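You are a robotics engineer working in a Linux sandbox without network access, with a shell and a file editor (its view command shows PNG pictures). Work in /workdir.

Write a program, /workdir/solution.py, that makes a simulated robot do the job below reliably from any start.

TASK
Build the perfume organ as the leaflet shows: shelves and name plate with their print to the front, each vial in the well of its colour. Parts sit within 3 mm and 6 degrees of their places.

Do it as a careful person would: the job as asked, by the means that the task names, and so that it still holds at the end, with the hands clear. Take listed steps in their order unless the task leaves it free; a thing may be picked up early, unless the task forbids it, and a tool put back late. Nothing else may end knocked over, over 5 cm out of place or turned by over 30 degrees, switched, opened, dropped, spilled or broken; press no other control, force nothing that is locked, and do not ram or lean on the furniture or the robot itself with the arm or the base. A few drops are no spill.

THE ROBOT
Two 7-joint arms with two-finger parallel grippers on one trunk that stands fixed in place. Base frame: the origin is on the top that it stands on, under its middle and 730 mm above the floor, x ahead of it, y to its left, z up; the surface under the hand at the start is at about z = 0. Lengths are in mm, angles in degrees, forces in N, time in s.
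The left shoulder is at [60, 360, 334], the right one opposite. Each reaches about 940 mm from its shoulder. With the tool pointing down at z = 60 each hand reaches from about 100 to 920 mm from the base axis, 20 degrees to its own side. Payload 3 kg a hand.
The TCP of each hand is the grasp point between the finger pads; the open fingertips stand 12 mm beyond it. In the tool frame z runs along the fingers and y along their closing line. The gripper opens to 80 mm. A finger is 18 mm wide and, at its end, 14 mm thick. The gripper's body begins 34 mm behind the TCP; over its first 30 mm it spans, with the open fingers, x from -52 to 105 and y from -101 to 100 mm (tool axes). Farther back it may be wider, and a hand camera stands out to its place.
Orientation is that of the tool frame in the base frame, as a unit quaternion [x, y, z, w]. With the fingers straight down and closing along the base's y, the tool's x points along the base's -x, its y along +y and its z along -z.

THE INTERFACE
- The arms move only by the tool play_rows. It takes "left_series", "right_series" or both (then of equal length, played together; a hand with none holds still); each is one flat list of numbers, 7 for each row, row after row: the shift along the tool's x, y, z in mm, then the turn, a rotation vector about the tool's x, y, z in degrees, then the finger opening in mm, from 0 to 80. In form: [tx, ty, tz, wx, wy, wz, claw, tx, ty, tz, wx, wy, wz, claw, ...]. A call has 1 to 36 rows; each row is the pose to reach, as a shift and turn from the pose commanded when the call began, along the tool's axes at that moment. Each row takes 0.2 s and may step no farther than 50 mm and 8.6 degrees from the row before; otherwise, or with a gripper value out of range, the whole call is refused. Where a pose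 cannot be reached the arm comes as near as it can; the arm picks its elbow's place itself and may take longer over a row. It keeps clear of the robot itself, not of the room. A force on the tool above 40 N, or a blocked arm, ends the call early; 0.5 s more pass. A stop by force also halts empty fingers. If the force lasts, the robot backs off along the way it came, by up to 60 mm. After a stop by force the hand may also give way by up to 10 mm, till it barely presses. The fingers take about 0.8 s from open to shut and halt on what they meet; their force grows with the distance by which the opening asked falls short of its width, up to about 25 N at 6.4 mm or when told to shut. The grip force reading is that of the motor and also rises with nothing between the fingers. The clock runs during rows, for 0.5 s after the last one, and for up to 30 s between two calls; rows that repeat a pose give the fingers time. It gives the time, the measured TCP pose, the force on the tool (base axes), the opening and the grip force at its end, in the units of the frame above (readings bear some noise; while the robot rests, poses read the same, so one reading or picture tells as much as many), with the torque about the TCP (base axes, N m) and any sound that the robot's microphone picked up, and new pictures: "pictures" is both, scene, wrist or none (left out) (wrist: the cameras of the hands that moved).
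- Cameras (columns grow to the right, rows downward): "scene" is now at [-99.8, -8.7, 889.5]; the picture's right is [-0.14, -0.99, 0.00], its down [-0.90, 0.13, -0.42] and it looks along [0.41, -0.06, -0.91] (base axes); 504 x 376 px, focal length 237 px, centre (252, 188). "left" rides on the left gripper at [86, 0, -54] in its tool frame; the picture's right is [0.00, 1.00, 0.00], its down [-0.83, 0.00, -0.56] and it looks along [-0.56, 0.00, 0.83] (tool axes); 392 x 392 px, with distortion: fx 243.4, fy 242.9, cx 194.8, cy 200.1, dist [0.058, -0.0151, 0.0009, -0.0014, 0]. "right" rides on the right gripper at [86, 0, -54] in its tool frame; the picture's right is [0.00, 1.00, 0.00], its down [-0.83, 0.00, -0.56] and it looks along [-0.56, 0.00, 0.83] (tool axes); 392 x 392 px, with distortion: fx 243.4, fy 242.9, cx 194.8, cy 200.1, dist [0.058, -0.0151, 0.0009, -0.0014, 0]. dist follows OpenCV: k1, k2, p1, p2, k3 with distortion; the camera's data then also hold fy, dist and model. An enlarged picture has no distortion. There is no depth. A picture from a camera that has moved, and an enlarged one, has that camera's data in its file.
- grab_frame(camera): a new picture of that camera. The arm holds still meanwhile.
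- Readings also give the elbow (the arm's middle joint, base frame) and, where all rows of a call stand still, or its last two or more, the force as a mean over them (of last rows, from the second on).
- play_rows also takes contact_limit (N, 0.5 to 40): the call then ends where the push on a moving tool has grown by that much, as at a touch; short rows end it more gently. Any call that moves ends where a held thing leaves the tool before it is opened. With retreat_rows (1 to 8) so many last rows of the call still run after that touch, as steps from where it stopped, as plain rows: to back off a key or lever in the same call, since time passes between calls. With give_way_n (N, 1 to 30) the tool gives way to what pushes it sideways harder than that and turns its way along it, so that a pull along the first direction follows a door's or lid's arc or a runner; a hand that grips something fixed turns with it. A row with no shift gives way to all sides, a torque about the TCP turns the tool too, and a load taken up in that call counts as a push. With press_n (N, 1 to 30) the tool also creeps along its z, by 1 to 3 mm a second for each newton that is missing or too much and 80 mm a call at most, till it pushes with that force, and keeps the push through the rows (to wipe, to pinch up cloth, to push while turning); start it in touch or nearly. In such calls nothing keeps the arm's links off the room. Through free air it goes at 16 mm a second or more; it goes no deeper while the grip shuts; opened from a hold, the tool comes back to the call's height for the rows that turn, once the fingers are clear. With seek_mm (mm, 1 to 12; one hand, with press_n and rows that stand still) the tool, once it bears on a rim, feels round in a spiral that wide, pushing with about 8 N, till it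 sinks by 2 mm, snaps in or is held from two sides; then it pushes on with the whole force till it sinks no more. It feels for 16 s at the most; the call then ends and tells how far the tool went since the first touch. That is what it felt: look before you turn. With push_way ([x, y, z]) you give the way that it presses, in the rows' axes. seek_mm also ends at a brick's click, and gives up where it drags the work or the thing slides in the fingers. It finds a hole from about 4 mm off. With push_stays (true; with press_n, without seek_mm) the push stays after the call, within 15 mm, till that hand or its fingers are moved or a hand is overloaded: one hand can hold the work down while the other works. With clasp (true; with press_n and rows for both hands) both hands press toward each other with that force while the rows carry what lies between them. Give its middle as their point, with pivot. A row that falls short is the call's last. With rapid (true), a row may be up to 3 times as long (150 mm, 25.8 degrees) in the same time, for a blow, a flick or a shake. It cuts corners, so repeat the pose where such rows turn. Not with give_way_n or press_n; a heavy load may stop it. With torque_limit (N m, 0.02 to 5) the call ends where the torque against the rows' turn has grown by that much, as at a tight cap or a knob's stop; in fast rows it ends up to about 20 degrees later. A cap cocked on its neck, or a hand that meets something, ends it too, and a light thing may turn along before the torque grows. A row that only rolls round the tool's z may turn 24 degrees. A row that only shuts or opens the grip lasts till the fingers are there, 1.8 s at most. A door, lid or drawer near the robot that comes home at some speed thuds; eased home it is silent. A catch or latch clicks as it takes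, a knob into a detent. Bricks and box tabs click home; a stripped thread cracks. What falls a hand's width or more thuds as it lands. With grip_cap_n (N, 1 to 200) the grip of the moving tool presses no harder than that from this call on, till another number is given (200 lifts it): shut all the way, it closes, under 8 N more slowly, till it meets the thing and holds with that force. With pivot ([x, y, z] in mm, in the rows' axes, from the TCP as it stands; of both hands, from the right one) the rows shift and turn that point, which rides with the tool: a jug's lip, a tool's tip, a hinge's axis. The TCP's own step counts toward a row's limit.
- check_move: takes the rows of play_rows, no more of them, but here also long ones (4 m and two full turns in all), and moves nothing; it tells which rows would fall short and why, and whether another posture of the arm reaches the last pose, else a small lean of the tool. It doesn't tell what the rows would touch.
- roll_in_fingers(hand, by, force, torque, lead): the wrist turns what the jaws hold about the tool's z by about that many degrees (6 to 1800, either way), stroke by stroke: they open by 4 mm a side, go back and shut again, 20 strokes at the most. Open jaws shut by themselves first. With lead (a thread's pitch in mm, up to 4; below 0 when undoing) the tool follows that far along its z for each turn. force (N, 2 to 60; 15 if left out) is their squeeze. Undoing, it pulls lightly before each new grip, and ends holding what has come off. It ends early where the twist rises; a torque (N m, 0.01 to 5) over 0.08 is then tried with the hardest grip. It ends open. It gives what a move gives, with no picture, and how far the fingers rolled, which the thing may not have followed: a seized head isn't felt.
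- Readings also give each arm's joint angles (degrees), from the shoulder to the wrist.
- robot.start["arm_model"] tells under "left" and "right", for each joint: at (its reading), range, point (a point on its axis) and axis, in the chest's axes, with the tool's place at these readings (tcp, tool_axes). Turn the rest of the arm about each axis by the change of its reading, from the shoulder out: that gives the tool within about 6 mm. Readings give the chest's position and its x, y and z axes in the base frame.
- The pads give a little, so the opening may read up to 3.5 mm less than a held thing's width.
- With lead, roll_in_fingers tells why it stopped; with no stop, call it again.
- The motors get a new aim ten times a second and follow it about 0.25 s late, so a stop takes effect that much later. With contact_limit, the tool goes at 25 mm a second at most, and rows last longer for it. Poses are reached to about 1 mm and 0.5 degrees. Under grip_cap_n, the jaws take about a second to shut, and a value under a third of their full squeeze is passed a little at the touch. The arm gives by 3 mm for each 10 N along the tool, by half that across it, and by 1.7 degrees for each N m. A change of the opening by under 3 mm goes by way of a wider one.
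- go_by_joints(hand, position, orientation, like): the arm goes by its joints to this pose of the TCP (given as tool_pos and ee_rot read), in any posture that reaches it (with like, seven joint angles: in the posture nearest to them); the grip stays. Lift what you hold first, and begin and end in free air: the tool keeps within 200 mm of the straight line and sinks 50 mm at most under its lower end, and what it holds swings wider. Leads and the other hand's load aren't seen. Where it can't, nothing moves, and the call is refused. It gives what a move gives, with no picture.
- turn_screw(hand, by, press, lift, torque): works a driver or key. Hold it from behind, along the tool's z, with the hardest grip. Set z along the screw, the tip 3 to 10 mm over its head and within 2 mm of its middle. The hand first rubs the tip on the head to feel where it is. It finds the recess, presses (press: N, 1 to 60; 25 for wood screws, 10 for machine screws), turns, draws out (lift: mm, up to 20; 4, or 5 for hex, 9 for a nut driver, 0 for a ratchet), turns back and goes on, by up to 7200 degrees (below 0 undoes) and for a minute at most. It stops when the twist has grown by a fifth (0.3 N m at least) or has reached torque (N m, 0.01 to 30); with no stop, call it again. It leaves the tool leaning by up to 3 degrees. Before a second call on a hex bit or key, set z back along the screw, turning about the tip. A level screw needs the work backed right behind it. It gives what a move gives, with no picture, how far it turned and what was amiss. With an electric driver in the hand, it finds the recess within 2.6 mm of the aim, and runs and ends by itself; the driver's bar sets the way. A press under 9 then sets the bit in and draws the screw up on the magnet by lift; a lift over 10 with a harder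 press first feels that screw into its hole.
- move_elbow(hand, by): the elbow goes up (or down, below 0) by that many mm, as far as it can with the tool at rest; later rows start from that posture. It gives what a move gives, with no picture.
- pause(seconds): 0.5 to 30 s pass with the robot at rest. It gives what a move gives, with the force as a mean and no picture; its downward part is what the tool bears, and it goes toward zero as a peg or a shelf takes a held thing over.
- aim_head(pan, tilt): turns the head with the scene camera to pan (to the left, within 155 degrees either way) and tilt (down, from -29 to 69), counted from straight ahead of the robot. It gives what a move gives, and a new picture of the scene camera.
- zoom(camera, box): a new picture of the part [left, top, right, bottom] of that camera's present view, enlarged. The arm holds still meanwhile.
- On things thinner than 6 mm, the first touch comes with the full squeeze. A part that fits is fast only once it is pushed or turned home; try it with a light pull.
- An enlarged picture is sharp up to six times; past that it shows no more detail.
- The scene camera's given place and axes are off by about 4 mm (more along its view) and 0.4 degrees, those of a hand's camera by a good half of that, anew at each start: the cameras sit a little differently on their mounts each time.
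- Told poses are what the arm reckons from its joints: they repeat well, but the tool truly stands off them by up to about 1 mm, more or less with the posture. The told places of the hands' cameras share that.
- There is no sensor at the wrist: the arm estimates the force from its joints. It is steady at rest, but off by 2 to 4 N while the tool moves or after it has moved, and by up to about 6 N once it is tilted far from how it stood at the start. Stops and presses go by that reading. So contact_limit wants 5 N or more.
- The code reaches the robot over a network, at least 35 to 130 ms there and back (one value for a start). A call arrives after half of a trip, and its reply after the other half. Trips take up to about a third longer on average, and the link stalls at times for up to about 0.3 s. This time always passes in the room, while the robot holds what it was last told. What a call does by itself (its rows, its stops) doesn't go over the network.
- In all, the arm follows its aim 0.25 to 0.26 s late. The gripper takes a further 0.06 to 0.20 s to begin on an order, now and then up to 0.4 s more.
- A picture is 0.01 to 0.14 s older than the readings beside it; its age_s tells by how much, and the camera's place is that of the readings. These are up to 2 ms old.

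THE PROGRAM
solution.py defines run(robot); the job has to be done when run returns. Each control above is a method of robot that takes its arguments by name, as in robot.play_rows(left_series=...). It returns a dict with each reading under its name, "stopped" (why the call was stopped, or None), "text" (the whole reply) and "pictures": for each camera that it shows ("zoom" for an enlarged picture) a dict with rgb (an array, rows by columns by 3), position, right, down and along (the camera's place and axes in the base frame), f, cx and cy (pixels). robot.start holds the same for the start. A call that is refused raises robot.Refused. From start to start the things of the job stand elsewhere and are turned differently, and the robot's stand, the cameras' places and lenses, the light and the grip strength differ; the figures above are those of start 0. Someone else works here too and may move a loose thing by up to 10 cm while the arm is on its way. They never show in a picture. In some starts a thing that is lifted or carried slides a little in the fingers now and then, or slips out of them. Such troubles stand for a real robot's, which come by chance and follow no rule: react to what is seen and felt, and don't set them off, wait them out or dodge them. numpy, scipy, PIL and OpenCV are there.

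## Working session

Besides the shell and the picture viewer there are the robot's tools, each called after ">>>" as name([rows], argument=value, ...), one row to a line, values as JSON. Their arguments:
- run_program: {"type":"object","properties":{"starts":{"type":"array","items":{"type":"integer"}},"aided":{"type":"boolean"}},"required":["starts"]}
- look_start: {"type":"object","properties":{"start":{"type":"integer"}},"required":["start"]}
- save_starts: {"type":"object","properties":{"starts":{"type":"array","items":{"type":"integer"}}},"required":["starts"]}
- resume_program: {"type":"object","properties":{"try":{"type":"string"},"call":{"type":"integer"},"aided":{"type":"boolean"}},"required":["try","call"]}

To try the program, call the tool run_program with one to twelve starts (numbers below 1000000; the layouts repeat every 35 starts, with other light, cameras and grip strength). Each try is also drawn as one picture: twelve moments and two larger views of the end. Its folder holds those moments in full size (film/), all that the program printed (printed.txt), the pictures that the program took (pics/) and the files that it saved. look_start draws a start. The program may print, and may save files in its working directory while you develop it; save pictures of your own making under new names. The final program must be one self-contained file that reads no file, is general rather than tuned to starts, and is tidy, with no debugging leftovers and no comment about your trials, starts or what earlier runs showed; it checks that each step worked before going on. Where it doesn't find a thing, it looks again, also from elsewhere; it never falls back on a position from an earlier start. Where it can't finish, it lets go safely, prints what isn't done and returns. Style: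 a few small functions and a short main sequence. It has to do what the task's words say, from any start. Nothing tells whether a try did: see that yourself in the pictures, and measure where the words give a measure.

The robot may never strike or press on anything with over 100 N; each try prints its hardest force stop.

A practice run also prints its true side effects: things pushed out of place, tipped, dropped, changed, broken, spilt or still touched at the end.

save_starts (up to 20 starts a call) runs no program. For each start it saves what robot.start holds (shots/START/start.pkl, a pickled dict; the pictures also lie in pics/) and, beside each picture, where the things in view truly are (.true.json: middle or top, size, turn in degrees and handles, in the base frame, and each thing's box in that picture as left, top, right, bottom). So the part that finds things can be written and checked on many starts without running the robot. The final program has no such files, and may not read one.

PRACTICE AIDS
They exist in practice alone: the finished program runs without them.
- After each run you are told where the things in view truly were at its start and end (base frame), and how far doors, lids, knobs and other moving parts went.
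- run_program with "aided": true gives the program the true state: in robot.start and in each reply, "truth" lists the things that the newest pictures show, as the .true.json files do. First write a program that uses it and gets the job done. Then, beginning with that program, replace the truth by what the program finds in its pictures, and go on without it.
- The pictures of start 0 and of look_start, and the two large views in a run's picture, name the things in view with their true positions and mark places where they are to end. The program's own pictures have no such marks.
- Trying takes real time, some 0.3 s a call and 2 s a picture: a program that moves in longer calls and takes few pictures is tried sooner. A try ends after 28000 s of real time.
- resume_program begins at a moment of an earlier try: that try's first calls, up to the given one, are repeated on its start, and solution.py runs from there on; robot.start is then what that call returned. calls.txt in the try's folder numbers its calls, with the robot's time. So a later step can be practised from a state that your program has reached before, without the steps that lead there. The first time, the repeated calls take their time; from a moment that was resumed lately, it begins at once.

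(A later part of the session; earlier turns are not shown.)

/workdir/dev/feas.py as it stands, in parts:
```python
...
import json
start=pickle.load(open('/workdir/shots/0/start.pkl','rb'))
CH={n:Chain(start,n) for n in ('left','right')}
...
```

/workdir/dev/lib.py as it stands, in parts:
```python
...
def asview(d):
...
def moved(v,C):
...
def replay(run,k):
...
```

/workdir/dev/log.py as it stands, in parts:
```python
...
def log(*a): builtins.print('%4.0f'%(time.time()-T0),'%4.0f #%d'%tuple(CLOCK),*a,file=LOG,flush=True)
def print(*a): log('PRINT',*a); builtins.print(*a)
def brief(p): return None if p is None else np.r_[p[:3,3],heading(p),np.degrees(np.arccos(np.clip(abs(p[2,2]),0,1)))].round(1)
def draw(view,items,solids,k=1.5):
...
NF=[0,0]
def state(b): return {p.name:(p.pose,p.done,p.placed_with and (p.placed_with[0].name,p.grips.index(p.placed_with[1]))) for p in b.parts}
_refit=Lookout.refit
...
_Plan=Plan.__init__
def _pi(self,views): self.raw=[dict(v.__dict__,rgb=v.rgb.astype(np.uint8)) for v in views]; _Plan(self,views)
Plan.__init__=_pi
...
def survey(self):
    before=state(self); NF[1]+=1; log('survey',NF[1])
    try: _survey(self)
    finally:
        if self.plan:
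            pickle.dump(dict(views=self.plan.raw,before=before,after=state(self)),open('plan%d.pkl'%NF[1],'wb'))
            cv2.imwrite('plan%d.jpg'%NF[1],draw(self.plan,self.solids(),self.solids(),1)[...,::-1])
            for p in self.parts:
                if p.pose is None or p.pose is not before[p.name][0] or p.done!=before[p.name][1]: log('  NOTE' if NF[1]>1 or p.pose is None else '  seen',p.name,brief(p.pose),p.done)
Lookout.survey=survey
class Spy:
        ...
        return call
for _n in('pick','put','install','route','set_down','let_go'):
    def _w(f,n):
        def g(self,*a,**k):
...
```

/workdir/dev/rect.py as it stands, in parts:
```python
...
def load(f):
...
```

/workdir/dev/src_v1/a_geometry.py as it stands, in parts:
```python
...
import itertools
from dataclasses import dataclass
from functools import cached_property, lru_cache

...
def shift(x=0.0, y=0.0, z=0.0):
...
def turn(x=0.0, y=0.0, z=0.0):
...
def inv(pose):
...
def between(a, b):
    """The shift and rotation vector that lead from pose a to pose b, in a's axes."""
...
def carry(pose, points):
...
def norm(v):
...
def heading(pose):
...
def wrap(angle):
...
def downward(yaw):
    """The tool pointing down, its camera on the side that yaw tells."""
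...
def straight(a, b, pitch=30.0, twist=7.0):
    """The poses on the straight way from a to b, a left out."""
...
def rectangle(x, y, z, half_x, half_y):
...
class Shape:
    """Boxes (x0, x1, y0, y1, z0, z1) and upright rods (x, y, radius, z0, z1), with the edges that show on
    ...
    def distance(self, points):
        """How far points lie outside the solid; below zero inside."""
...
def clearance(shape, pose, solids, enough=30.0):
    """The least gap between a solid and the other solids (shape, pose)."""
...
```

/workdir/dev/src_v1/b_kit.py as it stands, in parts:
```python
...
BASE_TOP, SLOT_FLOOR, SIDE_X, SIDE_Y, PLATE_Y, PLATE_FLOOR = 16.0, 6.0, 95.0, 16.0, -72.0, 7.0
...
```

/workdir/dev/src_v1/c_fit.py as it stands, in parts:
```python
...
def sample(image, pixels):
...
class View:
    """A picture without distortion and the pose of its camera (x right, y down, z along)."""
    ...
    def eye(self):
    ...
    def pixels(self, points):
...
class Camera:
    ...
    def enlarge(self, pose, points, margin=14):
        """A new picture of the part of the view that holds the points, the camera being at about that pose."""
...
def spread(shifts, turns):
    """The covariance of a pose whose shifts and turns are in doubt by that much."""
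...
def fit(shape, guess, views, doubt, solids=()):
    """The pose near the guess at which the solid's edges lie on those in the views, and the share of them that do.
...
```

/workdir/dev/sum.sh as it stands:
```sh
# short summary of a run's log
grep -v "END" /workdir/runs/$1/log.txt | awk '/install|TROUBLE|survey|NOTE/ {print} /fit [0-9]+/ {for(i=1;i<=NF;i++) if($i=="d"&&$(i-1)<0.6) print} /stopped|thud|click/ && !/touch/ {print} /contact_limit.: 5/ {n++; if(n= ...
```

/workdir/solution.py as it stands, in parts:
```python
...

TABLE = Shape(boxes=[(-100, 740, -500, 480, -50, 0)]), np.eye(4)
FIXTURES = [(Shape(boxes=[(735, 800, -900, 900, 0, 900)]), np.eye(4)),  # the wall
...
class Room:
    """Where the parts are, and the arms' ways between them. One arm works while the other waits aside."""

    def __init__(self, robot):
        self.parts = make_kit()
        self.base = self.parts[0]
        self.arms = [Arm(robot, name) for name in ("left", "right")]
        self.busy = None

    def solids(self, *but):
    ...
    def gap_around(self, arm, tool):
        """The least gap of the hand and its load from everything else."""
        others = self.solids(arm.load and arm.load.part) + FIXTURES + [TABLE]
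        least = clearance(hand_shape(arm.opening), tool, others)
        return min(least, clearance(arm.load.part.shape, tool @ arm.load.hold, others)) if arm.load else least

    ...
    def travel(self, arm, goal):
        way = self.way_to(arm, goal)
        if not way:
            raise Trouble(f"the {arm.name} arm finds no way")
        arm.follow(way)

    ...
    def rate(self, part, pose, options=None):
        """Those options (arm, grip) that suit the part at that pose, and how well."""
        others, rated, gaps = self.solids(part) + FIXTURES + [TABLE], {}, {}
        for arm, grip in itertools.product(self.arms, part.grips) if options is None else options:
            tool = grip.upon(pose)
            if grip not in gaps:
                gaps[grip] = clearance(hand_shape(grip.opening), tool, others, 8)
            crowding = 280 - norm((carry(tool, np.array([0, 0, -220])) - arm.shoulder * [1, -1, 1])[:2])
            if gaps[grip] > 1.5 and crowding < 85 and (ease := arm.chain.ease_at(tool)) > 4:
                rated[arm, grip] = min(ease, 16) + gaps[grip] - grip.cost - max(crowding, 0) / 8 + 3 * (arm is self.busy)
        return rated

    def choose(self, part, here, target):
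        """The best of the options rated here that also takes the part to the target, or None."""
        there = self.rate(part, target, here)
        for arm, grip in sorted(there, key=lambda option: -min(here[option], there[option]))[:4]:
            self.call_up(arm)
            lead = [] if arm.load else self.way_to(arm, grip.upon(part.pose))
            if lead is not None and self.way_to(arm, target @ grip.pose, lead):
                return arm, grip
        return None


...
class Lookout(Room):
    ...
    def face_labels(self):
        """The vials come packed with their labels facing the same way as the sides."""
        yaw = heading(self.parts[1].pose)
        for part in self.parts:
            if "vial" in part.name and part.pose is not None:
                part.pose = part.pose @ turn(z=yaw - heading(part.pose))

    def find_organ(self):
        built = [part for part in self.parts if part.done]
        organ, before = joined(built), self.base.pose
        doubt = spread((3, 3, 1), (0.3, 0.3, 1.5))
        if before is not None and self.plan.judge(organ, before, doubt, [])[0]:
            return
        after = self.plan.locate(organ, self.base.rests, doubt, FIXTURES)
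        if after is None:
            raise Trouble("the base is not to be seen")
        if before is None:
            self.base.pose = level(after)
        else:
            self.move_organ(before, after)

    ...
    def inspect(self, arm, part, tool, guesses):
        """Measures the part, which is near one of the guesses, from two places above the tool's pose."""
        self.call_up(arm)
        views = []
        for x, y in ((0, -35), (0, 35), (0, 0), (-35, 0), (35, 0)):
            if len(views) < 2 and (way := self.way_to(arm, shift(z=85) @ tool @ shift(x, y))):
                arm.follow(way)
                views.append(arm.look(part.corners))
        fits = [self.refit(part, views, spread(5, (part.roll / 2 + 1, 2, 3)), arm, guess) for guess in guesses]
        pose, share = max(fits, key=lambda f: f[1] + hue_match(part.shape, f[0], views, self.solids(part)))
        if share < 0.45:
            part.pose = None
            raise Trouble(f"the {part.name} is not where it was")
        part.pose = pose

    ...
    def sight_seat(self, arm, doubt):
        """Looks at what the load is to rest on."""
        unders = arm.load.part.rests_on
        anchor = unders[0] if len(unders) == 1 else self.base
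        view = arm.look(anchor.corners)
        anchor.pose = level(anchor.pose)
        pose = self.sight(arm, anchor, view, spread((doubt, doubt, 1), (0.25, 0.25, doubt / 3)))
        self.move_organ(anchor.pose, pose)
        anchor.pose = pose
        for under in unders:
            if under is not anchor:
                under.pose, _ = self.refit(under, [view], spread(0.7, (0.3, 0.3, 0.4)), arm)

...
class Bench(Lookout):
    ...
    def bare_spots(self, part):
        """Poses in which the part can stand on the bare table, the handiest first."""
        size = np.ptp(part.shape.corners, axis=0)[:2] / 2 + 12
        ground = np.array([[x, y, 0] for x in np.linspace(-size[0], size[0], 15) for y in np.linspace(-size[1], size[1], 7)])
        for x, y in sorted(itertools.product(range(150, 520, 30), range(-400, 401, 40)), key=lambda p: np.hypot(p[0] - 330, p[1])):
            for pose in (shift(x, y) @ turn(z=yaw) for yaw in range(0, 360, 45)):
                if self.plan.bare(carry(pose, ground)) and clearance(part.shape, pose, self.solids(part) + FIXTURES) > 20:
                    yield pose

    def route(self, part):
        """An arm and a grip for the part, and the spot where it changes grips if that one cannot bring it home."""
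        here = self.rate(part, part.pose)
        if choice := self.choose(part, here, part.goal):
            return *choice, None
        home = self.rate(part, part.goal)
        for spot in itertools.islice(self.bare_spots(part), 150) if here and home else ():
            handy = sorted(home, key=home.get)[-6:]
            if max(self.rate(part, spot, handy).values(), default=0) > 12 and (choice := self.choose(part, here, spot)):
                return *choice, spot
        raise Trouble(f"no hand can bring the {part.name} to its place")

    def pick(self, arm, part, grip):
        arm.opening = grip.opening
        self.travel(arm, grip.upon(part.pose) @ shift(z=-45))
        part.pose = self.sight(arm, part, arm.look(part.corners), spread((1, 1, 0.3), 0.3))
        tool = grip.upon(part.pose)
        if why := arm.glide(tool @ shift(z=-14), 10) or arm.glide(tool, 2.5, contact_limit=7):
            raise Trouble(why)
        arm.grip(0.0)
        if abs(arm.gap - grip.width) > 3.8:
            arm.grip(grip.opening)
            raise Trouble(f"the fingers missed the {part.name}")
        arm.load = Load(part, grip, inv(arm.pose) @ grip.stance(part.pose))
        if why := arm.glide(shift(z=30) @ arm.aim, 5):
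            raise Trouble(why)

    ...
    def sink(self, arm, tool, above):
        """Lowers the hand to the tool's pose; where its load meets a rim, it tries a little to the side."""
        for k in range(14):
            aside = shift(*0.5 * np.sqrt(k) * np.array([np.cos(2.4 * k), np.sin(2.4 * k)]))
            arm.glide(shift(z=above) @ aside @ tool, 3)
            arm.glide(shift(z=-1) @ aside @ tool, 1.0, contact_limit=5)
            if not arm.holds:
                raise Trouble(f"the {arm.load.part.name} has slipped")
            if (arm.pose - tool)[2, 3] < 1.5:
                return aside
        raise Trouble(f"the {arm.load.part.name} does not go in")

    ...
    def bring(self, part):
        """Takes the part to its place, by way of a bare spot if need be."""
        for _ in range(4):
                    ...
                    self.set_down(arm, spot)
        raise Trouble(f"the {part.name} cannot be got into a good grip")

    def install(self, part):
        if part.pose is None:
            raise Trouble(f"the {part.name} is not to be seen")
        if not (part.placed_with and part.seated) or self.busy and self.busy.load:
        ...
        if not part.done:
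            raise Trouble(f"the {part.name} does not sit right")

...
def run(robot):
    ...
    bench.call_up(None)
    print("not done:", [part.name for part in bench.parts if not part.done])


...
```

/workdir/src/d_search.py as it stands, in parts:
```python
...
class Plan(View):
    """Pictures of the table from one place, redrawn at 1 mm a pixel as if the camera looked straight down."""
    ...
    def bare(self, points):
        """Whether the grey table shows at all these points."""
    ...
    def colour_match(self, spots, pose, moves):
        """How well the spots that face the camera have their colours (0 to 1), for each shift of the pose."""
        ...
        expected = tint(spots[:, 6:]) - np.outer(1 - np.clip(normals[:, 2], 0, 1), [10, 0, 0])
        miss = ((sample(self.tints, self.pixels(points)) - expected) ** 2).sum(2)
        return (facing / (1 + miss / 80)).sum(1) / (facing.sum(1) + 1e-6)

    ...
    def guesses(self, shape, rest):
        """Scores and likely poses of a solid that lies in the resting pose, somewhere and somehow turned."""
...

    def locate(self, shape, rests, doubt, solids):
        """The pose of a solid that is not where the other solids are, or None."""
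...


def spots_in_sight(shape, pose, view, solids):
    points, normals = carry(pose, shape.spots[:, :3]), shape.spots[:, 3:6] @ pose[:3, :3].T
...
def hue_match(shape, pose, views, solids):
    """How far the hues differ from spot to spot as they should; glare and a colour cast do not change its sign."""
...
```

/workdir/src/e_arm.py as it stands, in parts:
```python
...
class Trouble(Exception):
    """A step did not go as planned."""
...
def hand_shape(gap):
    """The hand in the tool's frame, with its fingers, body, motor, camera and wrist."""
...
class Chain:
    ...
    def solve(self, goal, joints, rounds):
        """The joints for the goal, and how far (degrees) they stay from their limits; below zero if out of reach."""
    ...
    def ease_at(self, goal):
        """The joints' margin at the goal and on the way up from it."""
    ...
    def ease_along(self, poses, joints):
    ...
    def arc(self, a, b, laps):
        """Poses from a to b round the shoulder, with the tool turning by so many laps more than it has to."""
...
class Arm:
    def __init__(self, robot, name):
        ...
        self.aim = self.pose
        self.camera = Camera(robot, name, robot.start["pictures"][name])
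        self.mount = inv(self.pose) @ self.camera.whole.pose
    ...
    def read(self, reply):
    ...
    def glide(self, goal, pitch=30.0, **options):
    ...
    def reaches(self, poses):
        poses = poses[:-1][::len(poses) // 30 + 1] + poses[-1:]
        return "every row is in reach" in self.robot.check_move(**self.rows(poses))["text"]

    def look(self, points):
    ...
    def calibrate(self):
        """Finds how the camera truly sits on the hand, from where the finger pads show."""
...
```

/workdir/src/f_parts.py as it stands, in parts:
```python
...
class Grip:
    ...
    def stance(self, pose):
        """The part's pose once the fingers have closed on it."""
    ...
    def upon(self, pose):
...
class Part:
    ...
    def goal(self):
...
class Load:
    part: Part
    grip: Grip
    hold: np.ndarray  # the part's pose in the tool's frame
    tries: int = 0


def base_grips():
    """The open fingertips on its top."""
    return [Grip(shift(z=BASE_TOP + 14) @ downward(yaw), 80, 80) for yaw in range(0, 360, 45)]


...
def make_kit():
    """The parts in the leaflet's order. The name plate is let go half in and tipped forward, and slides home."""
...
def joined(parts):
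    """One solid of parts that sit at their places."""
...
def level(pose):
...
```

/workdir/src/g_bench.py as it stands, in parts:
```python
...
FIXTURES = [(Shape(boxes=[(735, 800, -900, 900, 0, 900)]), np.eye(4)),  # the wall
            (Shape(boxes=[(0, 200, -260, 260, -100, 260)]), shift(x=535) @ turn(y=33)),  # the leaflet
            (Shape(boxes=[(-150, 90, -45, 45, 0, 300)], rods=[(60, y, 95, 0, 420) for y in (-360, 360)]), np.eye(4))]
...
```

```bash
cd /workdir && mkdir -p dev/src_v2 && cp src/*.py dev/src_v2/ && python3 - <<'EOF'
import re
def sub(f,a,b):
    s=open(f).read(); assert s.count(a)==1,(f,a,s.count(a)); open(f,'w').write(s.replace(a,b))
sub('src/a_geometry.py','from dataclasses import dataclass\n','from dataclasses import dataclass, replace\n')
f='src/d_search.py'
sub(f,'''        miss = ((sample(self.tints, self.pixels(points)) - expected) ** 2).sum(2)
''','''        seen, hue = sample(self.tints, self.pixels(points)), expected * [0, 1, 1]
        paler = np.clip(((seen - expected) * hue).sum(2) / ((hue ** 2).sum(1) + 1), -0.22, 0.1)
        miss = ((seen - expected - paler[..., None] * hue) ** 2).sum(2)
''')
s=open(f).read()
a=s.index('    def locate('); b=s.index('def spots_in_sight')
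s=s[:a]+'''    def search(self, shape, rest, doubt, solids):
        """Judges the likeliest poses of a solid that is not where the other solids are."""
        tried = []
        for _, guess in sorted(self.guesses(shape, rest), key=lambda g: -g[0])[:1500]:
            inside = carry(guess, shape.blocks.mean(2))
            if len(tried) < 8 and all(norm(between(guess, other)) > 10 for other in tried) \\
                    and all(other.distance(carry(inv(pose), inside)).min() > 1 for other, pose in solids):
                tried.append(guess)
                yield self.judge(shape, guess, doubt, solids)

    def locate(self, shape, rests, doubt, solids, before=None):
        """The pose of a solid, or None. The pose it had before stands unless another fits clearly better."""
        merit = 0 if before is None else self.judge(shape, before, spread(3, 1), solids)[0]
        found = [(1.12 * merit, before if merit else None)]
        for rest in rests:
            found += self.search(shape, rest, doubt, solids)
            merit, pose = max(found, key=lambda judged: judged[0])
            if merit > 1.9:
                break
        return pose


'''+s[b:]
open(f,'w').write(s)
EOF
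cat > dev/t16.py <<'EOF'
# search margins on saved surveys
from lib import *
_j=Plan.judge; J=[]
def judge(self,shape,guess,doubt,solids):
    m,pose=_j(self,shape,guess,doubt,solids); h=hue_match(shape,pose,[self],solids)
    sp=spots_in_sight(shape,pose,self,solids); c=self.colour_match(sp,pose,np.zeros((1,3)))[0] if len(sp) else 0
    J.append((m,pose,m-h-c,c,h)); return m,pose
Plan.judge=judge
def plans():
    for s in sys.argv[1:]:
        if '/' in s: yield s,Plan([asview(v) for v in pickle.load(open(f'/workdir/runs/{s}.pkl','rb'))['views']])
        else: yield s,Plan([View(p) for p in pickle.load(open(f'/workdir/runs/010_start{s}/S.pkl','rb'))['survey']])
for s,plan in plans():
    solids=list(FIXTURES); t=time.time(); out=[]
    kit=make_kit()
    for part in [kit[0]]+sorted(kit[1:],key=lambda p: -len(p.rests_on) - len(p.shape.rods)):
        J.clear(); pose=plan.locate(part.shape,part.rests,spread((3, 3, 1.5), (part.roll, part.roll / 3 + 1, 2)),solids)
        n=part.name
        if pose is None: out.append(f'{n} NOT FOUND'); continue
        solids.append((part.shape,pose))
        best=max(J,key=lambda j:j[0]); other=max([j[0] for j in J if norm((j[1]-pose)[:2,3])>15 or abs(wrap(heading(j[1])-heading(pose)))>15]+[0])
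        out.append('%s %.1f/%.1f'%(n.split()[0][:3]+n.split()[-1][0],best[0],other))
    print(s,'%.0fs'%(time.time()-t),' '.join(out),flush=True)
EOF
cd dev && (python3 t16.py 3 4 5 6 8 021_start6/plan1 > /tmp/a.txt & python3 t16.py 10 12 14 15 19 021_start15/plan1 > /tmp/b.txt; wait; cat /tmp/a.txt /tmp/b.txt)
```

```text
3 48s basb 1.8/1.4 lefs 1.7/1.7 rigs 1.7/1.3 yelv 2.2/0.0 orav 2.2/0.0 grev 2.3/0.0 pinv 2.0/0.0 purv 2.4/0.0 whiv 2.1/0.0 blav 2.0/0.0 redv 2.1/0.0 bluv 2.4/0.0 cres 2.5/2.3 ross 2.2/1.8 teas 2.3/1.9 namp 2.3/2.0
4 51s basb 1.8/1.5 lefs 1.8/1.7 rigs 1.7/1.4 yelv 2.3/0.0 orav 2.3/0.0 grev 2.3/0.0 pinv 2.1/0.0 purv 2.4/0.0 whiv 2.2/0.0 blav 2.0/1.0 redv 2.2/0.0 bluv 2.4/0.0 cres 2.6/2.3 ross 2.2/1.7 teas 2.3/1.9 namp 2.5/2.2
5 49s basb 1.8/1.5 lefs 1.7/1.7 rigs 1.7/1.4 yelv 2.2/0.0 orav 2.2/0.0 grev 2.3/0.0 pinv 1.9/0.0 purv 2.4/0.0 whiv 2.2/0.0 blav 2.0/0.0 redv 2.1/0.0 bluv 2.4/0.0 cres 2.4/2.0 ross 2.1/1.8 teas 2.2/1.9 namp 2.3/1.9
6 45s basb 1.9/1.5 lefs 1.7/1.7 rigs 1.7/0.0 yelv 2.0/0.0 orav 2.1/0.0 grev 2.2/0.0 pinv 1.9/0.0 purv 2.2/0.0 whiv 2.1/0.0 blav 1.9/0.0 redv 2.0/0.0 bluv 2.2/0.0 cres 2.4/1.9 ross 2.1/1.7 teas 2.2/1.9 namp 2.2/1.9
8 43s basb 1.7/1.4 lefs 1.7/1.7 rigs 1.7/1.4 yelv 2.1/0.0 orav 2.2/0.0 grev 2.3/0.0 pinv 2.0/0.0 purv 2.4/0.0 whiv 2.1/0.0 blav 1.9/0.0 redv 2.2/0.0 bluv 2.4/0.0 cres 2.5/2.0 ross 2.2/1.8 teas 2.1/1.6 namp 2.3/1.9
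021_start6/plan1 45s basb 1.9/1.4 lefs 1.8/1.7 rigs 1.7/1.3 yelv 2.2/0.0 orav 2.1/1.4 grev 2.3/0.0 pinv 2.0/1.2 purv 2.3/0.0 whiv 2.0/0.0 blav 1.9/0.0 redv 2.1/0.0 bluv 2.3/0.0 cres 2.3/1.8 ross 2.1/1.7 teas 2.1/1.8 namp 2.3/2.0
10 42s basb 1.8/1.5 lefs 1.7/1.6 rigs 1.6/0.0 yelv 1.9/0.0 orav 2.0/0.8 grev 2.1/0.0 pinv 1.9/0.0 purv 2.2/0.0 whiv 1.9/0.0 blav 1.8/0.0 redv 2.1/0.0 bluv 2.2/0.0 cres 2.6/2.0 ross 2.1/1.6 teas 2.1/1.9 namp 1.8/1.5
12 44s basb 1.8/1.5 lefs 1.7/1.7 rigs 1.7/1.3 yelv 2.1/0.0 orav 2.1/0.0 grev 2.1/0.0 pinv 1.9/0.0 purv 2.2/0.0 whiv 2.0/0.0 blav 1.9/0.0 redv 2.0/0.0 bluv 2.2/0.0 cres 2.4/2.3 ross 2.1/1.7 teas 2.2/1.8 namp 2.0/1.8
14 49s basb 1.8/1.6 lefs 1.6/1.6 rigs 1.6/1.3 yelv 2.2/0.0 orav 2.2/0.0 grev 2.3/0.0 pinv 2.1/0.0 purv 2.3/0.0 whiv 2.1/0.0 blav 2.0/1.0 redv 2.2/0.0 bluv 2.3/0.0 cres 2.6/2.3 ross 2.4/1.8 teas 2.6/2.3 namp 2.4/2.1
15 48s basb 1.8/1.4 lefs 1.7/1.7 rigs 1.7/0.0 yelv 2.0/0.0 orav 2.1/0.0 grev 2.2/0.0 pinv 1.9/0.0 purv 2.2/0.0 whiv 2.1/0.0 blav 1.9/0.0 redv 1.9/0.0 bluv 2.2/0.0 cres 2.6/2.3 ross 2.1/1.7 teas 2.2/1.8 namp 2.0/1.8
19 50s basb 1.8/1.5 lefs 1.8/1.8 rigs 1.8/1.4 yelv 2.1/0.0 orav 2.1/0.0 grev 2.2/0.0 pinv 2.0/0.0 purv 2.2/0.0 whiv 2.1/0.0 blav 1.9/0.0 redv 2.0/0.0 bluv 2.2/0.0 cres 2.4/1.9 ross 2.1/1.6 teas 2.3/1.8 namp 2.2/1.9
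021_start15/plan1 46s basb 1.8/1.4 lefs 1.8/1.7 rigs 1.7/0.0 yelv 2.1/0.7 orav 2.1/1.4 grev 2.3/0.0 pinv 2.0/1.4 purv 2.3/0.0 whiv 2.1/0.0 blav 1.9/0.0 redv 2.1/0.0 bluv 2.4/0.0 cres 2.5/2.2 ross 2.2/1.7 teas 2.2/1.8 namp 2.4/2.0
```

```bash
cd /workdir/dev && cat > t17.py <<'EOF'
from lib import *
for run in ('021_start15','021_start6','020_start1'):
    for f in sorted(glob.glob(f'/workdir/runs/{run}/fit*.pkl')):
        k=int(f[-7:-4])
        try: d=replay(run,k)
        except Exception as e: continue
        if abs(np.linalg.eigvalsh(d['doubt'][:3,:3])-[.09,1,2.25]).max()>1e-3: continue
        tool=d['hand'][1]; hold=inv(tool)@d['guess']; axes=np.kron(np.eye(2),hold[:3,:3])
        o=[]
        for sh,tu in (((1.5,.3,1),(.3,1.5,.3)),((4,.3,5),(.3,5,.3))):
            p,s=fit(d['shape'],d['guess'],d['views'],axes.T@spread(sh,tu)@axes,d['solids'])
            o.append('%.2f %s'%(s,between(np.eye(4),inv(tool)@p@inv(hold))[[0,1,2,4]].round(1)))
        print(run,k,d['name'],*o)
EOF
python3 t17.py
```

```text
021_start15 4 left side 1.00 [-0.2  0.2  0.2  0.2] 1.00 [-0.3  0.2  0.3  0.2]
021_start15 11 right side 0.97 [ 0.3  0.4 -0.9  0.6] 1.00 [ 0.4  0.4 -1.7 -0.5]
021_start15 21 cream shelf 0.77 [ 1.  -0.7  1.5 -1.2] 0.78 [ 1.1 -0.7  1.5 -1.2]
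021_start15 33 rose shelf 0.97 [-0.2 -0.5  0.   0.1] 0.97 [-0.2 -0.5  0.   0.1]
021_start15 45 teal shelf 0.85 [ 0.5 -0.3  0.1 -0.4] 0.85 [ 0.5 -0.3  0.1 -0.4]
021_start15 54 yellow vial 0.97 [ 0.3 -0.4  0.1 -0.2] 0.97 [ 0.3 -0.4  0.1 -0.2]
021_start15 61 orange vial 0.99 [-0.4  0.1 -0.4 -0.4] 0.99 [-0.4  0.1 -0.4 -0.4]
021_start15 68 green vial 0.96 [-0.5  0.2 -0.5 -0.4] 0.97 [-0.5  0.2 -0.5 -0.4]
021_start15 75 pink vial 0.97 [-0.   0.1 -0.1 -0.3] 0.97 [-0.   0.1 -0.1 -0.3]
021_start15 81 purple vial 0.55 [ 0.1  0.4 -1.2  0. ] 0.97 [ 0.4  0.4  5.6 -0.2]
021_start6 4 left side 1.00 [ 1.1  0.5 -0.3  0.6] 1.00 [ 1.2  0.5 -0.3  0.6]
021_start6 11 right side 1.00 [ 1.9 -0.1  0.2  0.6] 1.00 [ 1.9 -0.1  0.3  0.7]
021_start6 21 cream shelf 0.95 [ 0.2  0.4 -0.2  0.1] 0.95 [ 0.2  0.4 -0.2  0.1]
021_start6 33 rose shelf 0.89 [ 0.   0.3 -0.6  0.1] 0.88 [ 0.   0.3 -0.6  0.1]
```

```bash
cd /workdir && cat > src/g_bench.py <<'EOF'


# ---------------------------------------------------------------- getting about

TABLE = Shape(boxes=[(-100, 740, -500, 480, -50, 0)]), np.eye(4)
FIXTURES = [(Shape(boxes=[(735, 800, -900, 900, 0, 900)]), np.eye(4)),  # the wall
            (Shape(boxes=[(0, 200, -260, 260, -100, 260)]), shift(x=535) @ turn(y=33)),  # the leaflet
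            (Shape(boxes=[(-150, 72, -30, 30, 0, 125)], rods=[(-10, 0, 55, 0, 400)]
                   + [(60, y, 95, 0, 420) for y in (-360, 360)]), np.eye(4))]  # the robot's mast and shoulders


class Room:
    """Where the parts are, and the arms' ways between them. One arm works while the other waits aside."""

    def __init__(self, robot):
        self.parts = make_kit()
        self.base = self.parts[0]
        self.arms = [Arm(robot, name) for name in ("left", "right")]
        self.busy = None

    @property
    def holder(self):
        return next((arm for arm in self.arms if arm.load), None)

    def solids(self, *but):
        return [p.solid for p in self.parts if p.pose is not None and p not in but]

    def gap_around(self, arm, tool, load):
        """The least gap of the hand and its load from everything else."""
        others = self.solids(load and load.part) + FIXTURES + [TABLE]
        least = clearance(hand_shape(arm.opening), tool, others)
        return min(least, clearance(load.part.shape, tool @ load.hold, others)) if load else least

    def way_to(self, arm, goal, load=None, lead=(), tail=()):
        """The lowest clear way up, over and down to the goal, between a lead and a tail; None if there is none."""
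        start, refusals = [arm.aim, *lead][-1], 0
        for height in np.arange(0, 251, 25) + min(start[2, 3], goal[2, 3]):
            a, b = (shift(z=max(0, height - p[2, 3])) @ p for p in (start, goal))
            for laps in (0, -1, 1):
                cruise = arm.chain.arc(a, b, laps)
                way = [*lead, *straight(start, a), *cruise, *straight(b, goal), goal, *tail]
                if arm.chain.ease_along(way, arm.joints) < 2:
                    continue
                if any(self.gap_around(arm, p, load) < 12 for p in [a, *cruise]):
                    break
                if arm.reaches(way):
                    return way
                refusals += 1
            if refusals > 2:
                break
        return None

    def travel(self, arm, goal):
        way = self.way_to(arm, goal, arm.load)
        if not way:
            raise Trouble(f"the {arm.name} arm finds no way")
        arm.follow(way)

    def call_up(self, arm):
        if self.busy and arm is not self.busy:
            self.travel(self.busy, self.busy.rest)
        self.busy = arm

    def rate(self, part, pose, options=None):
        """Those options (arm, grip) that suit the part at that pose, and how well."""
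        others, rated, gaps = self.solids(part) + FIXTURES + [TABLE], {}, {}
        for arm, grip in itertools.product(self.arms, part.grips) if options is None else options:
            tool = grip.upon(pose)
            if grip not in gaps:
                gaps[grip] = clearance(hand_shape(grip.opening), tool, others, 8)
            crowding = 280 - norm((carry(tool, np.array([0, 0, -220])) - arm.shoulder * [1, -1, 1])[:2])
            if gaps[grip] > 1.5 and crowding < 85 and (ease := arm.chain.ease_at(tool)) > 4:
                rated[arm, grip] = min(ease, 16) + gaps[grip] - grip.cost - max(crowding, 0) / 6 + 3 * (arm is self.busy)
        return rated

    def choose(self, part, here, target):
        """The best of the options rated here that also takes the part to the target, or None."""
        there = self.rate(part, target, here)
        for arm, grip in sorted(there, key=lambda option: -min(here[option], there[option]))[:4]:
            self.call_up(arm)
            lead, tool = [], grip.upon(part.pose)
            if not arm.load:
                arm.opening = grip.opening
                lead = self.way_to(arm, tool @ shift(z=-45), tail=[tool, shift(z=LIFT) @ tool])
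            if lead is not None and self.way_to(arm, shift(z=HOVER) @ target @ grip.pose, Load(part, grip), lead,
                                                [target @ grip.pose]):
                return arm, grip
        return None


# ---------------------------------------------------------------- looking

class Lookout(Room):
    def __init__(self, robot):
        super().__init__(robot)
        self.head = Camera(robot, "scene", robot.aim_head(pan=0, tilt=63)["pictures"]["scene"])
        self.plan = None

    def move_organ(self, after):
        """Takes note that the base is at that pose, with all that is built on it."""
        for part in self.parts[1:]:
            if part.done:
                part.pose = level(after) @ inv(self.base.pose) @ part.pose
        self.base.pose = level(after)

    def plans(self):
        """The table as the head sees it and then, if the hands are empty, as each of them does from its side."""
        tiles = [rectangle(x, y, 0, 160, 250) for x in (180, 480) for y in (-250, 250)]
        self.call_up(None)
        self.plan = Plan([self.head.enlarge(self.head.whole.pose, tile, 0) for tile in tiles])
        yield self.plan
        for arm in () if self.holder else self.arms:
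            self.call_up(arm)
            self.travel(arm, shift(430, arm.shoulder[1], 330) @ downward(90 * np.sign(arm.shoulder[1])))
            yield Plan([arm.look(tile) for tile in tiles])

    def survey(self):
        """Looks for the organ and the loose parts. What does not show is left where it was last seen."""
        loose = [] if self.holder else [part for part in self.parts if not part.done]
        missing, found = {part: part.pose for part in sorted(loose, key=lambda p: -len(p.rests_on) - len(p.shape.rods))}, False
        for plan in self.plans():
            found = found or self.find_organ(plan)
            for part in list(missing):
                doubt = spread((3, 3, 1.5), (part.roll, part.roll / 3 + 1, 2))
                pose = plan.locate(part.shape, part.rests, doubt, self.solids(*missing) + FIXTURES, missing[part])
                if pose is not None:
                    part.pose = pose
                    del missing[part]
            if found and not missing:
                break
        if self.base.pose is None:
            raise Trouble("the base is not to be seen")

    def find_organ(self, plan):
        """Finds the base with what is built on it; of these parts, the topmost are in doubt unless they show."""
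        built = [part for part in self.parts if part.done]
        pose = plan.locate(joined(built), self.base.rests, spread((3, 3, 1), (0.3, 0.3, 1.5)), FIXTURES, self.base.pose)
        if pose is None:
            return False
        self.move_organ(pose)
        for part in () if self.holder else built[1:]:
            if not any(part in other.rests_on for other in built):
                part.done = plan.judge(part.shape, part.pose, spread(3, 1), self.solids(part))[0] > 0
        return True

    def face_labels(self):
        """The vials come packed with their labels facing the same way as the sides."""
        for part in self.parts:
            if "vial" in part.name and part.pose is not None and self.parts[1].pose is not None:
                part.pose = part.pose @ turn(z=heading(self.parts[1].pose) - heading(part.pose))

    def refit(self, part, views, doubt, arm, guess=None):
        solids = self.solids(part) + [(hand_shape(arm.gap), arm.pose)]
        return fit(part.shape, part.pose if guess is None else guess, views, doubt, solids)

    def inspect(self, arm, part, tool, guesses):
        """The pose of the part, which is near one of the guesses, as seen from two places above the tool's pose."""
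        self.call_up(arm)
        views = []
        for x, y in ((0, -35), (0, 35), (0, 0), (-35, 0), (35, 0)):
            if len(views) < 2 and (way := self.way_to(arm, shift(z=85) @ tool @ shift(x, y))):
                arm.follow(way)
                views.append(arm.look(part.corners))
        fits = [self.refit(part, views, spread(5, (part.roll / 2 + 1, 2, 3)), arm, guess) for guess in guesses]
        pose, share = max(fits, key=lambda f: f[1] + hue_match(part.shape, f[0], views, self.solids(part)))
        if share < 0.45:
            part.pose = part.pose if part is self.base else None
            raise Trouble(f"the {part.name} is not where it was")
        return pose

    def sight(self, arm, part, view, doubt):
        pose, share = self.refit(part, [view], doubt, arm)
        if share < 0.45:
            raise Trouble(f"the {part.name} is not where it was")
        return pose

    def sight_seat(self, arm, doubt):
        """Looks at what the load is to rest on."""
        unders = arm.load.part.rests_on
        anchor = unders[0] if len(unders) == 1 else self.base
        view = arm.look(anchor.corners)
        anchor.pose = level(anchor.pose)
        pose = self.sight(arm, anchor, view, spread((doubt, doubt, 1), (0.25, 0.25, doubt / 3)))
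        self.move_organ(level(pose) @ inv(anchor.pose) @ self.base.pose)
        for under in unders:
            if under is not anchor:
                under.pose, _ = self.refit(under, [view], spread(0.7, (0.3, 0.3, 0.4)), arm)

    def sight_load(self, arm):
        """Looks how the load lies in the hand, where it may have slid along the pads or turned between them."""
        part, grip, axes = arm.load.part, arm.load.grip, np.kron(np.eye(2), arm.load.hold[:3, :3])
        view = arm.look(part.corners)
        part.pose, share = self.refit(part, [view], axes.T @ spread((4, 0.3, 5), (0.3, 5, 0.3)) @ axes, arm,
                                      arm.pose @ arm.load.hold)
        if share > 0.45:
            arm.load.grip = replace(grip, pose=inv(part.pose) @ arm.pose)
        return share > 0.45


# ---------------------------------------------------------------- building

class Bench(Lookout):
    def get_ready(self):
        for arm in self.arms:
            self.travel(arm, arm.rest)
            arm.calibrate()
        self.survey()
        self.face_labels()

    def make_room(self):
        """Pushes the base to where the hands have room on all its sides."""
        base, pose = self.base, self.base.pose
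        excess = pose[0, 3] - np.clip(pose[0, 3], 305, 425 - 45 * max(0, pose[1, 0]))
        ahead = -np.sign(excess)
        behind = [grip for grip in base.grips if ahead * (at := (pose @ grip.pose - pose)[:2, 3])[0] < 0 and abs(at[1]) < 36]
        if abs(excess) < 10 or self.holder or not (choice := self.choose(
                base, self.rate(base, pose, itertools.product(self.arms, behind)), shift(x=-excess) @ pose)):
            return
        arm, grip = choice
        self.move_organ(self.inspect(arm, base, pose @ grip.pose, [pose]))
        self.travel(arm, shift(z=30) @ base.pose @ grip.pose)
        if not arm.glide(base.pose @ grip.pose, 3, contact_limit=7):
            arm.glide(shift(x=20 * ahead - excess) @ arm.aim, 5, contact_limit=25)
            arm.glide(shift(x=-8 * ahead) @ arm.aim, 4)
        self.survey()

    def bare_spots(self, part):
        """Poses in which the part can stand on the bare table, the handiest first."""
        size = np.ptp(part.shape.corners, axis=0)[:2] / 2 + 12
        ground = np.array([[x, y, 0] for x in np.linspace(-size[0], size[0], 15) for y in np.linspace(-size[1], size[1], 7)])
        for x, y in sorted(itertools.product(range(150, 520, 30), range(-400, 401, 40)), key=lambda p: np.hypot(p[0] - 330, p[1])):
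            for pose in (shift(x, y) @ turn(z=yaw) for yaw in range(0, 360, 45)):
                if self.plan.bare(carry(pose, ground)) and clearance(part.shape, pose, self.solids(part) + FIXTURES) > 20:
                    yield pose

    def route(self, part):
        """An arm and a grip for the part, and the spot where it changes grips if that one cannot bring it home."""
        arm = self.holder
        here = {(arm, arm.load.grip): 0} if arm else self.rate(part, part.pose)
        if not (arm and arm.load.tries > 1) and (choice := self.choose(part, here, part.goal)):
            return *choice, None
        home = self.rate(part, part.goal)
        handy = sorted(home, key=home.get)[-6:]
        for spot in itertools.islice(self.bare_spots(part), 150) if here and home else ():
            if max(self.rate(part, spot, handy).values(), default=0) > 12 and (choice := self.choose(part, here, spot)):
                return *choice, spot
        raise Trouble(f"no hand can bring the {part.name} to its place")

    def pick(self, arm, part, grip):
        self.travel(arm, grip.upon(part.pose) @ shift(z=-45))
        part.pose = self.sight(arm, part, arm.look(part.corners), spread((1, 1, 0.3), 0.3))
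        tool = grip.upon(part.pose)
        if why := arm.glide(tool @ shift(z=-14), 10) or arm.glide(tool, 2.5, contact_limit=7):
            raise Trouble(why)
        arm.grip(0.0)
        if abs(arm.gap - grip.width) > 3.8:
            arm.grip(grip.opening)
            raise Trouble(f"the fingers missed the {part.name}")
        arm.load = Load(part, replace(grip, pose=inv(grip.stance(part.pose)) @ arm.pose, righting=0))
        arm.follow(straight(arm.aim, shift(z=LIFT) @ arm.aim, 5))

    def fetch(self, part):
        """Gets the part into a hand, after a close look. Returns that arm and the spot where it changes grips."""
        for _ in range(3):
            arm, grip, spot = self.route(part)
            if arm.load:
                return arm, spot
            guess = part.pose
            twins = [guess @ turn(z=180)] if "shelf" in part.name else []
            part.pose = self.inspect(arm, part, grip.upon(guess), [guess, *twins])
            here = self.rate(part, part.pose, [(arm, grip)])
            if norm(between(guess, part.pose)) < 25 and self.choose(part, here, part.goal if spot is None else spot):
                self.pick(arm, part, grip)
                return arm, spot
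        raise Trouble(f"the {part.name} cannot be got into a good grip")

    def release(self, arm):
        load, arm.load = arm.load, None
        arm.grip(load.grip.opening)
        arm.glide(arm.aim @ shift(z=-30), 6)

    def set_down(self, arm, spot):
        self.travel(arm, shift(z=HOVER) @ spot @ arm.load.grip.pose)
        self.sight_load(arm)
        arm.follow(straight(arm.aim, shift(z=20) @ spot @ arm.load.grip.pose, 10, 3))
        arm.glide(shift(z=-6) @ arm.aim @ inv(arm.aim) @ spot @ arm.load.grip.pose, 2, contact_limit=5)
        self.release(arm)

    def sink(self, arm, tool, above):
        """Lowers the hand to the tool's pose; where its load meets a rim, it tries a little to the side."""
        for k in range(10):
            aside = shift(*0.5 * np.sqrt(k) * np.array([np.cos(2.4 * k), np.sin(2.4 * k)]))
            arm.glide(shift(z=above) @ aside @ tool, 3)
            arm.glide(shift(z=-1) @ aside @ tool, 1.0, contact_limit=5)
            if not arm.holds:
                raise Trouble(f"the {arm.load.part.name} has slipped")
            if (arm.pose - tool)[2, 3] < 1.5:
                return aside
        raise Trouble(f"the {arm.load.part.name} does not go in")

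    def line_up(self, arm):
        """Brings the load to just above its place, looking at both on the way."""
        load, part = arm.load, arm.load.part
        self.travel(arm, shift(z=HOVER) @ part.goal @ load.grip.pose)
        for doubt in (4, 1):
            self.sight_seat(arm, doubt)
            if not self.sight_load(arm) or not self.rate(part, part.goal, [(arm, load.grip)]):
                raise Trouble(f"the {part.name} lies badly in the hand")
            if doubt > 1:
                arm.follow(straight(arm.aim, shift(z=part.depth + 14) @ part.goal @ load.grip.pose, 15, 3))

    def put(self, arm):
        arm.load.tries += 1
        self.line_up(arm)
        part, grip = arm.load.part, arm.load.grip
        if grip.corner is None:
            aside = self.sink(arm, shift(z=part.depth - 5) @ part.goal @ grip.pose, 8)
            arm.glide(shift(z=-1.5) @ aside @ part.goal @ grip.pose, 1.2, contact_limit=5)
        else:
            def corner_at(x, z, tilt):
                return shift(z=z) @ part.goal @ grip.corner @ shift(x) @ turn(y=tilt) @ inv(grip.corner) @ grip.pose
            aside = self.sink(arm, corner_at(-2.5, part.depth - 4, 3), 7)
            arm.glide(aside @ corner_at(0.8, part.depth - 4, 3), 1.5)
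            arm.glide(aside @ corner_at(0.8, part.depth - 4, 0), 1.5)
            arm.glide(aside @ corner_at(0.3, -1.5, 0), 1.0, contact_limit=5)
        part.placed_with = arm, grip
        self.release(arm)

    def bring(self, part):
        """Takes the part to its place, by way of a bare spot if need be."""
        for _ in range(3):
            arm, spot = self.fetch(part)
            if spot is None:
                return self.put(arm)
            self.set_down(arm, spot)
        raise Trouble(f"the {part.name} cannot be got into a good grip")

    def install(self, part):
        """Sees to it that the part sits in its place. Tells whether it had to be moved."""
        if part.pose is None:
            raise Trouble(f"the {part.name} is not to be seen")
        if moved := bool(self.holder or not (part.placed_with and part.seated)):
            self.bring(part)
        arm, grip = part.placed_with
        part.pose = self.inspect(arm, part, part.goal @ grip.pose, [part.seat, shift(z=part.depth) @ part.goal])
        part.done = part.seated
        if not part.done:
            raise Trouble(f"the {part.name} does not sit right")
        return moved

    def take_stock(self):
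        """Feels whether the load is still in the hand, and looks where everything is."""
        if arm := self.holder:
            arm.grip(0.0)
            if arm.gap < 2:
                arm.load.part.pose, arm.load = None, None
        self.survey()

    def clear_away(self):
        """Sets down what a hand still holds, and takes the hands out of the way."""
        if arm := self.holder:
            part, here = arm.load.part, {(arm, arm.load.grip): 0}
            spot = next((spot for spot in self.bare_spots(part) if self.choose(part, here, spot)), None)
            if spot is not None:
                self.set_down(arm, spot)
        self.call_up(None)


def run(robot):
    bench, setbacks = Bench(robot), []
    while setbacks.count(sum(part.done for part in bench.parts)) < 5 and len(setbacks) < 25:
        try:
            bench.take_stock() if bench.plan else bench.get_ready()
            bench.make_room()
            if not any([bench.install(part) for part in bench.parts if not part.done]):
                break
        except (Trouble, robot.Refused) as why:
            print(why)
        setbacks.append(sum(part.done for part in bench.parts))
    bench.clear_away()
    print("not done:", [part.name for part in bench.parts if not part.done])
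EOF
python3 - <<'EOF'
def sub(f,a,b):
    s=open(f).read(); assert s.count(a)==1,(f,a,s.count(a)); open(f,'w').write(s.replace(a,b))
sub('src/g_bench.py','arm.glide(shift(z=-6) @ arm.aim @ inv(arm.aim) @ spot','arm.glide(shift(z=-6) @ spot')
sub('src/g_bench.py','TABLE = Shape','LIFT, HOVER = 30, 70\nTABLE = Shape')
sub('src/d_search.py','merit > 1.9','merit > 1.55')
f='src/f_parts.py'
sub(f,'''    grip: Grip
    hold: np.ndarray  # the part's pose in the tool's frame
    tries: int = 0
''','''    grip: Grip
    tries: int = 0

    @property
    def hold(self):
        """The part's pose in the tool's frame."""
        return inv(self.grip.pose)
''')
sub(f,'''    """The open fingertips on its top."""
    return [Grip(shift(z=BASE_TOP + 14) @ downward(yaw), 80, 80) for yaw in range(0, 360, 45)]
''','''    """The open fingertips just short of one of its edges, to push it."""
    return [Grip(turn(z=edge) @ shift(half + 16, aside, 18) @ turn(y=-lean) @ downward(yaw), 80, 80, abs(aside) / 20 + lean / 20)
            for edge, half in ((0, 115), (90, 92), (180, 115), (270, 92))
            for aside in (0, -25, 25, -50, 50) for lean in (0, 20) for yaw in (0, 180)]
''')
f='dev/log.py'
sub(f,"[:330])","\n                    .split('stops so far')[0][:330])".replace('\n                    ',''))
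sub(f,"for _n in('pick','put','install','route','set_down','let_go'):","for _n in('pick','put','install','route','set_down','clear_away'):")
sub(f,"p.placed_with and (p.placed_with[0].name,p.grips.index(p.placed_with[1]))","p.placed_with and (p.placed_with[0].name,p.placed_with[1].__dict__)")
sub(f,"def _pi(self,views): self.raw=[dict(v.__dict__,rgb=v.rgb.astype(np.uint8)) for v in views]; _Plan(self,views)","PL=[]\ndef _pi(self,views): self.raw=[dict(v.__dict__,rgb=v.rgb.astype(np.uint8)) for v in views]; _Plan(self,views); PL.append(self)")
sub(f,"before=state(self); NF[1]+=1;","before=state(self); NF[1]+=1; PL.clear();")
s=open(f).read(); a=s.index("        if self.plan:"); b=s.index("            for p in self.parts:")
s=s[:a]+'''        for k,plan in enumerate(PL):
            n='plan%d%s'%(NF[1],'_lr'[k].strip('_'))
            pickle.dump(dict(views=plan.raw,before=before,after=state(self)),open(n+'.pkl','wb'))
            cv2.imwrite(n+'.jpg',draw(plan,self.solids(),self.solids(),1)[...,::-1])
        if PL:
            if len(PL)>1: log('  NOTE hand plans',len(PL)-1)
'''+s[b:]
s=s.replace("if p.pose is None or p.pose is not before[p.name][0] or p.done!=before[p.name][1]:","if p.pose is None or before[p.name][0] is None or norm(between(p.pose,before[p.name][0]))>2 or p.done!=before[p.name][1]:")
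open(f,'w').write(s)
EOF
cat > dev/feas3.py <<'EOF'
from lib import *
class Fake:
    def __init__(s,start): s.start=start
    def check_move(s,**k): return dict(text='every row is in reach')
    def aim_head(s,**k): return s.start
start=pickle.load(open('/workdir/shots/0/start.pkl','rb'))
def follow(arm,way,**k):
    for p in way: arm.joints,_=arm.chain.solve(p,arm.joints,6)
    arm.aim=arm.pose=way[-1]
Arm.follow=follow
def play(arm,poses,opening=None,**k):
    if 'contact_limit' in k and k['contact_limit']==25: b.base.pose=shift(x=(poses[-1]-arm.aim)[0,3]-7*np.sign((poses[-1]-arm.aim)[0,3]))@b.base.pose; out.append(f'push {arm.name} {brief(arm.aim)}')
    if poses: follow(arm,poses)
Arm.play=play
import os
for s in map(int,sys.argv[1:]):
    b=Bench(Fake(start))
    for a in b.arms: b.travel(a,a.rest)
    c=f'/workdir/dev/cache_{s}.pkl'
    V=[View(p) for p in pickle.load(open(f'/workdir/runs/010_start{s}/S.pkl','rb'))['survey']]; b.head.enlarge=lambda pose,pts,m: V[int(pts[0,1]<-10)]
    if os.path.exists(c):
        b.plan=Plan(V)
        for p,q in zip(b.parts,pickle.load(open(c,'rb'))): p.pose=q
    else: b.survey(); b.face_labels(); pickle.dump([p.pose for p in b.parts],open(c,'wb'))
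    out=[]; pose=b.base.pose; b.survey=lambda:None; b.inspect=lambda arm,part,tool,g:part.pose
    b.make_room(); T=time.time()
    for p in b.parts[1:]:
        for k in range(3):
            t=time.time()
            try: arm,g,spot=b.route(p)
            except Trouble as e: out.append(f'{e} {time.time()-t:.0f}s'); break
            if spot is not None or time.time()-t>6: out.append(f'{p.name} {arm.name[0]}{p.grips.index(g)} {spot is not None and brief(spot)[[0,1,3]]} {time.time()-t:.0f}s')
            b.travel(arm,shift(z=85)@(p.goal if spot is None else spot)@g.pose)
            if spot is None: break
            p.pose=spot
        p.pose=p.seat; p.done=True
    print(s,brief(pose)[[0,1,3]],'%.0fs'%(time.time()-T),'; '.join(out),flush=True)
EOF
cd dev && (python3 feas3.py 6 5 3 4 8 > /tmp/a.txt 2>&1 & python3 feas3.py 10 12 14 15 19 > /tmp/b.txt 2>&1; wait; cat /tmp/a.txt /tmp/b.txt)
```

```text
Still running in the background as job /tmp/bash_jobs.1000/b85408e7d2ca (pid 3968).
```

```bash
cat /tmp/a.txt /tmp/b.txt; top -bn1 | head -12
```

```text
6 [214.72  12.59 -81.77] 15s no hand can bring the name plate to its place 0s
5 [410.64  -9.18  95.74] 25s push left [ 515.59   26.51   16.59 -174.26  180.      0.  ]; cream shelf r3 False 7s
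3 [336.33 -37.1    0.88] 14s 
4 [376.49 -18.46 -89.72] 11s 
8 [ 311.74  -28.24 -167.06] 22s right side r5 [480.   0.   0.] 4s
10 [385.03   4.43 -83.33] 227s cream shelf l38 [150.  40.  90.] 215s
top - 21:02:08 up  3:02,  0 users,  load average: 1.01, 1.58, 1.59
Tasks: 83 total, 2 running, 81 sleep, 0 d-sleep, 0 stopped, 0 zombie
%Cpu(s): 51.2 us,  0.0 sy,  0.0 ni, 48.8 id,  0.0 wa,  0.0 hi,  0.0 si,  0.0 st 
MiB Mem :   3984.7 total,   3653.5 free,    403.1 used,    103.8 buff/cache     
MiB Swap:      0.0 total,      0.0 free,      0.0 used.   3581.7 avail Mem 

  PID USER      PR  NI    VIRT    RES    SHR S  %CPU  %MEM     TIME+ COMMAND
 3975 agent     20   0  666532 208448  48296 R  99.2   5.1   9:49.20 python3.13
  443 root      20   0    5544   1060    944 S   5.0   0.0   0:01.70 memfd:sea+
    1 root      10 -10   65384  13164   9920 S   0.0   0.3   0:32.60 process_a+
    2 root      20   0       0      0      0 S   0.0   0.0   0:00.00 kthreadd
    3 root      20   0       0      0      0 S   0.0   0.0   0:00.00 pool_work+
```

```bash
kill -- -$(cat /tmp/bash_jobs.1000/b85408e7d2ca/pid); cd /workdir/dev && sed '/^for s in map/,$d' feas3.py > fake.py && cat >> fake.py <<'EOF'
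def bench(s):
    global b
    b=Bench(Fake(start))
    for a in b.arms: b.travel(a,a.rest)
    V=[View(p) for p in pickle.load(open(f'/workdir/runs/010_start{s}/S.pkl','rb'))['survey']]; b.plan=Plan(V)
    for p,q in zip(b.parts,pickle.load(open(f'/workdir/dev/cache_{s}.pkl','rb'))): p.pose=q
    return b
EOF
cat > t18.py <<'EOF'
from fake import *
b=bench(6); base=b.base; pose=base.pose
for g in base.grips:
    at=(pose@g.pose-pose)[:2,3]
    if at[0]<0 and abs(at[1])<36:
        tool=pose@g.pose
        print(brief(tool),'gap %.1f'%clearance(hand_shape(80),tool,FIXTURES+[TABLE],8),[round(a.chain.ease_at(tool)) for a in b.arms],[round(280 - norm((carry(tool, np.array([0, 0, -220])) - a.shoulder * [1, -1, 1])[:2])) for a in b.arms])
b=bench(10)
for p in b.parts[1:3]: p.pose=p.seat; p.done=True
p=b.parts[3]; print(brief(p.pose))
here=b.rate(p,p.pose); there=b.rate(p,p.goal,here)
for (a,g),v in here.items(): print(a.name,p.grips.index(g),round(v),there.get((a,g)))
EOF
python3 t18.py
```

```text
[ 107.83   -2.87   19.07 -171.77  180.      0.  ] gap -46.5 [12, 11] [-80, -86]
[107.83  -2.87  19.07   8.23 180.     0.  ] gap -18.1 [12, 11] [-80, -86]
[ 107.83   -2.87   19.07 -171.77  177.27    0.  ] gap -23.9 [16, 17] [-108, -93]
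[107.83  -2.87  19.07   8.23 177.27   0.  ] gap 0.9 [16, 17] [-108, -93]
[ 104.25   21.87   19.07 -171.77  180.      0.  ] gap -46.8 [7, 15] [-104, -61]
[104.25  21.87  19.07   8.23 180.     0.  ] gap -18.3 [7, 15] [-104, -61]
[ 104.25   21.87   19.07 -171.77  177.27    0.  ] gap -23.9 [12, 21] [-130, -68]
[104.25  21.87  19.07   8.23 177.27   0.  ] gap -1.8 [12, 21] [-130, -68]
[ 100.67   46.62   19.07 -171.77  180.      0.  ] gap -43.3 [3, 19] [-129, -36]
[100.67  46.62  19.07   8.23 180.     0.  ] gap -10.5 [3, 19] [-129, -36]
[ 100.67   46.62   19.07 -171.77  177.27    0.  ] gap -21.4 [8, 25] [-153, -44]
[100.67  46.62  19.07   8.23 177.27   0.  ] gap -0.9 [8, 25] [-153, -44]
[206.84 371.32   7.72 119.51  -4.45   1.61]
left 38 -9 1.3104543807570828
right 16 -12 8.5
right 18 5 6.0
right 20 -2 None
right 36 -4 2.8831139277969946
right 38 3 1.3104543807570828
right 40 1 None
```

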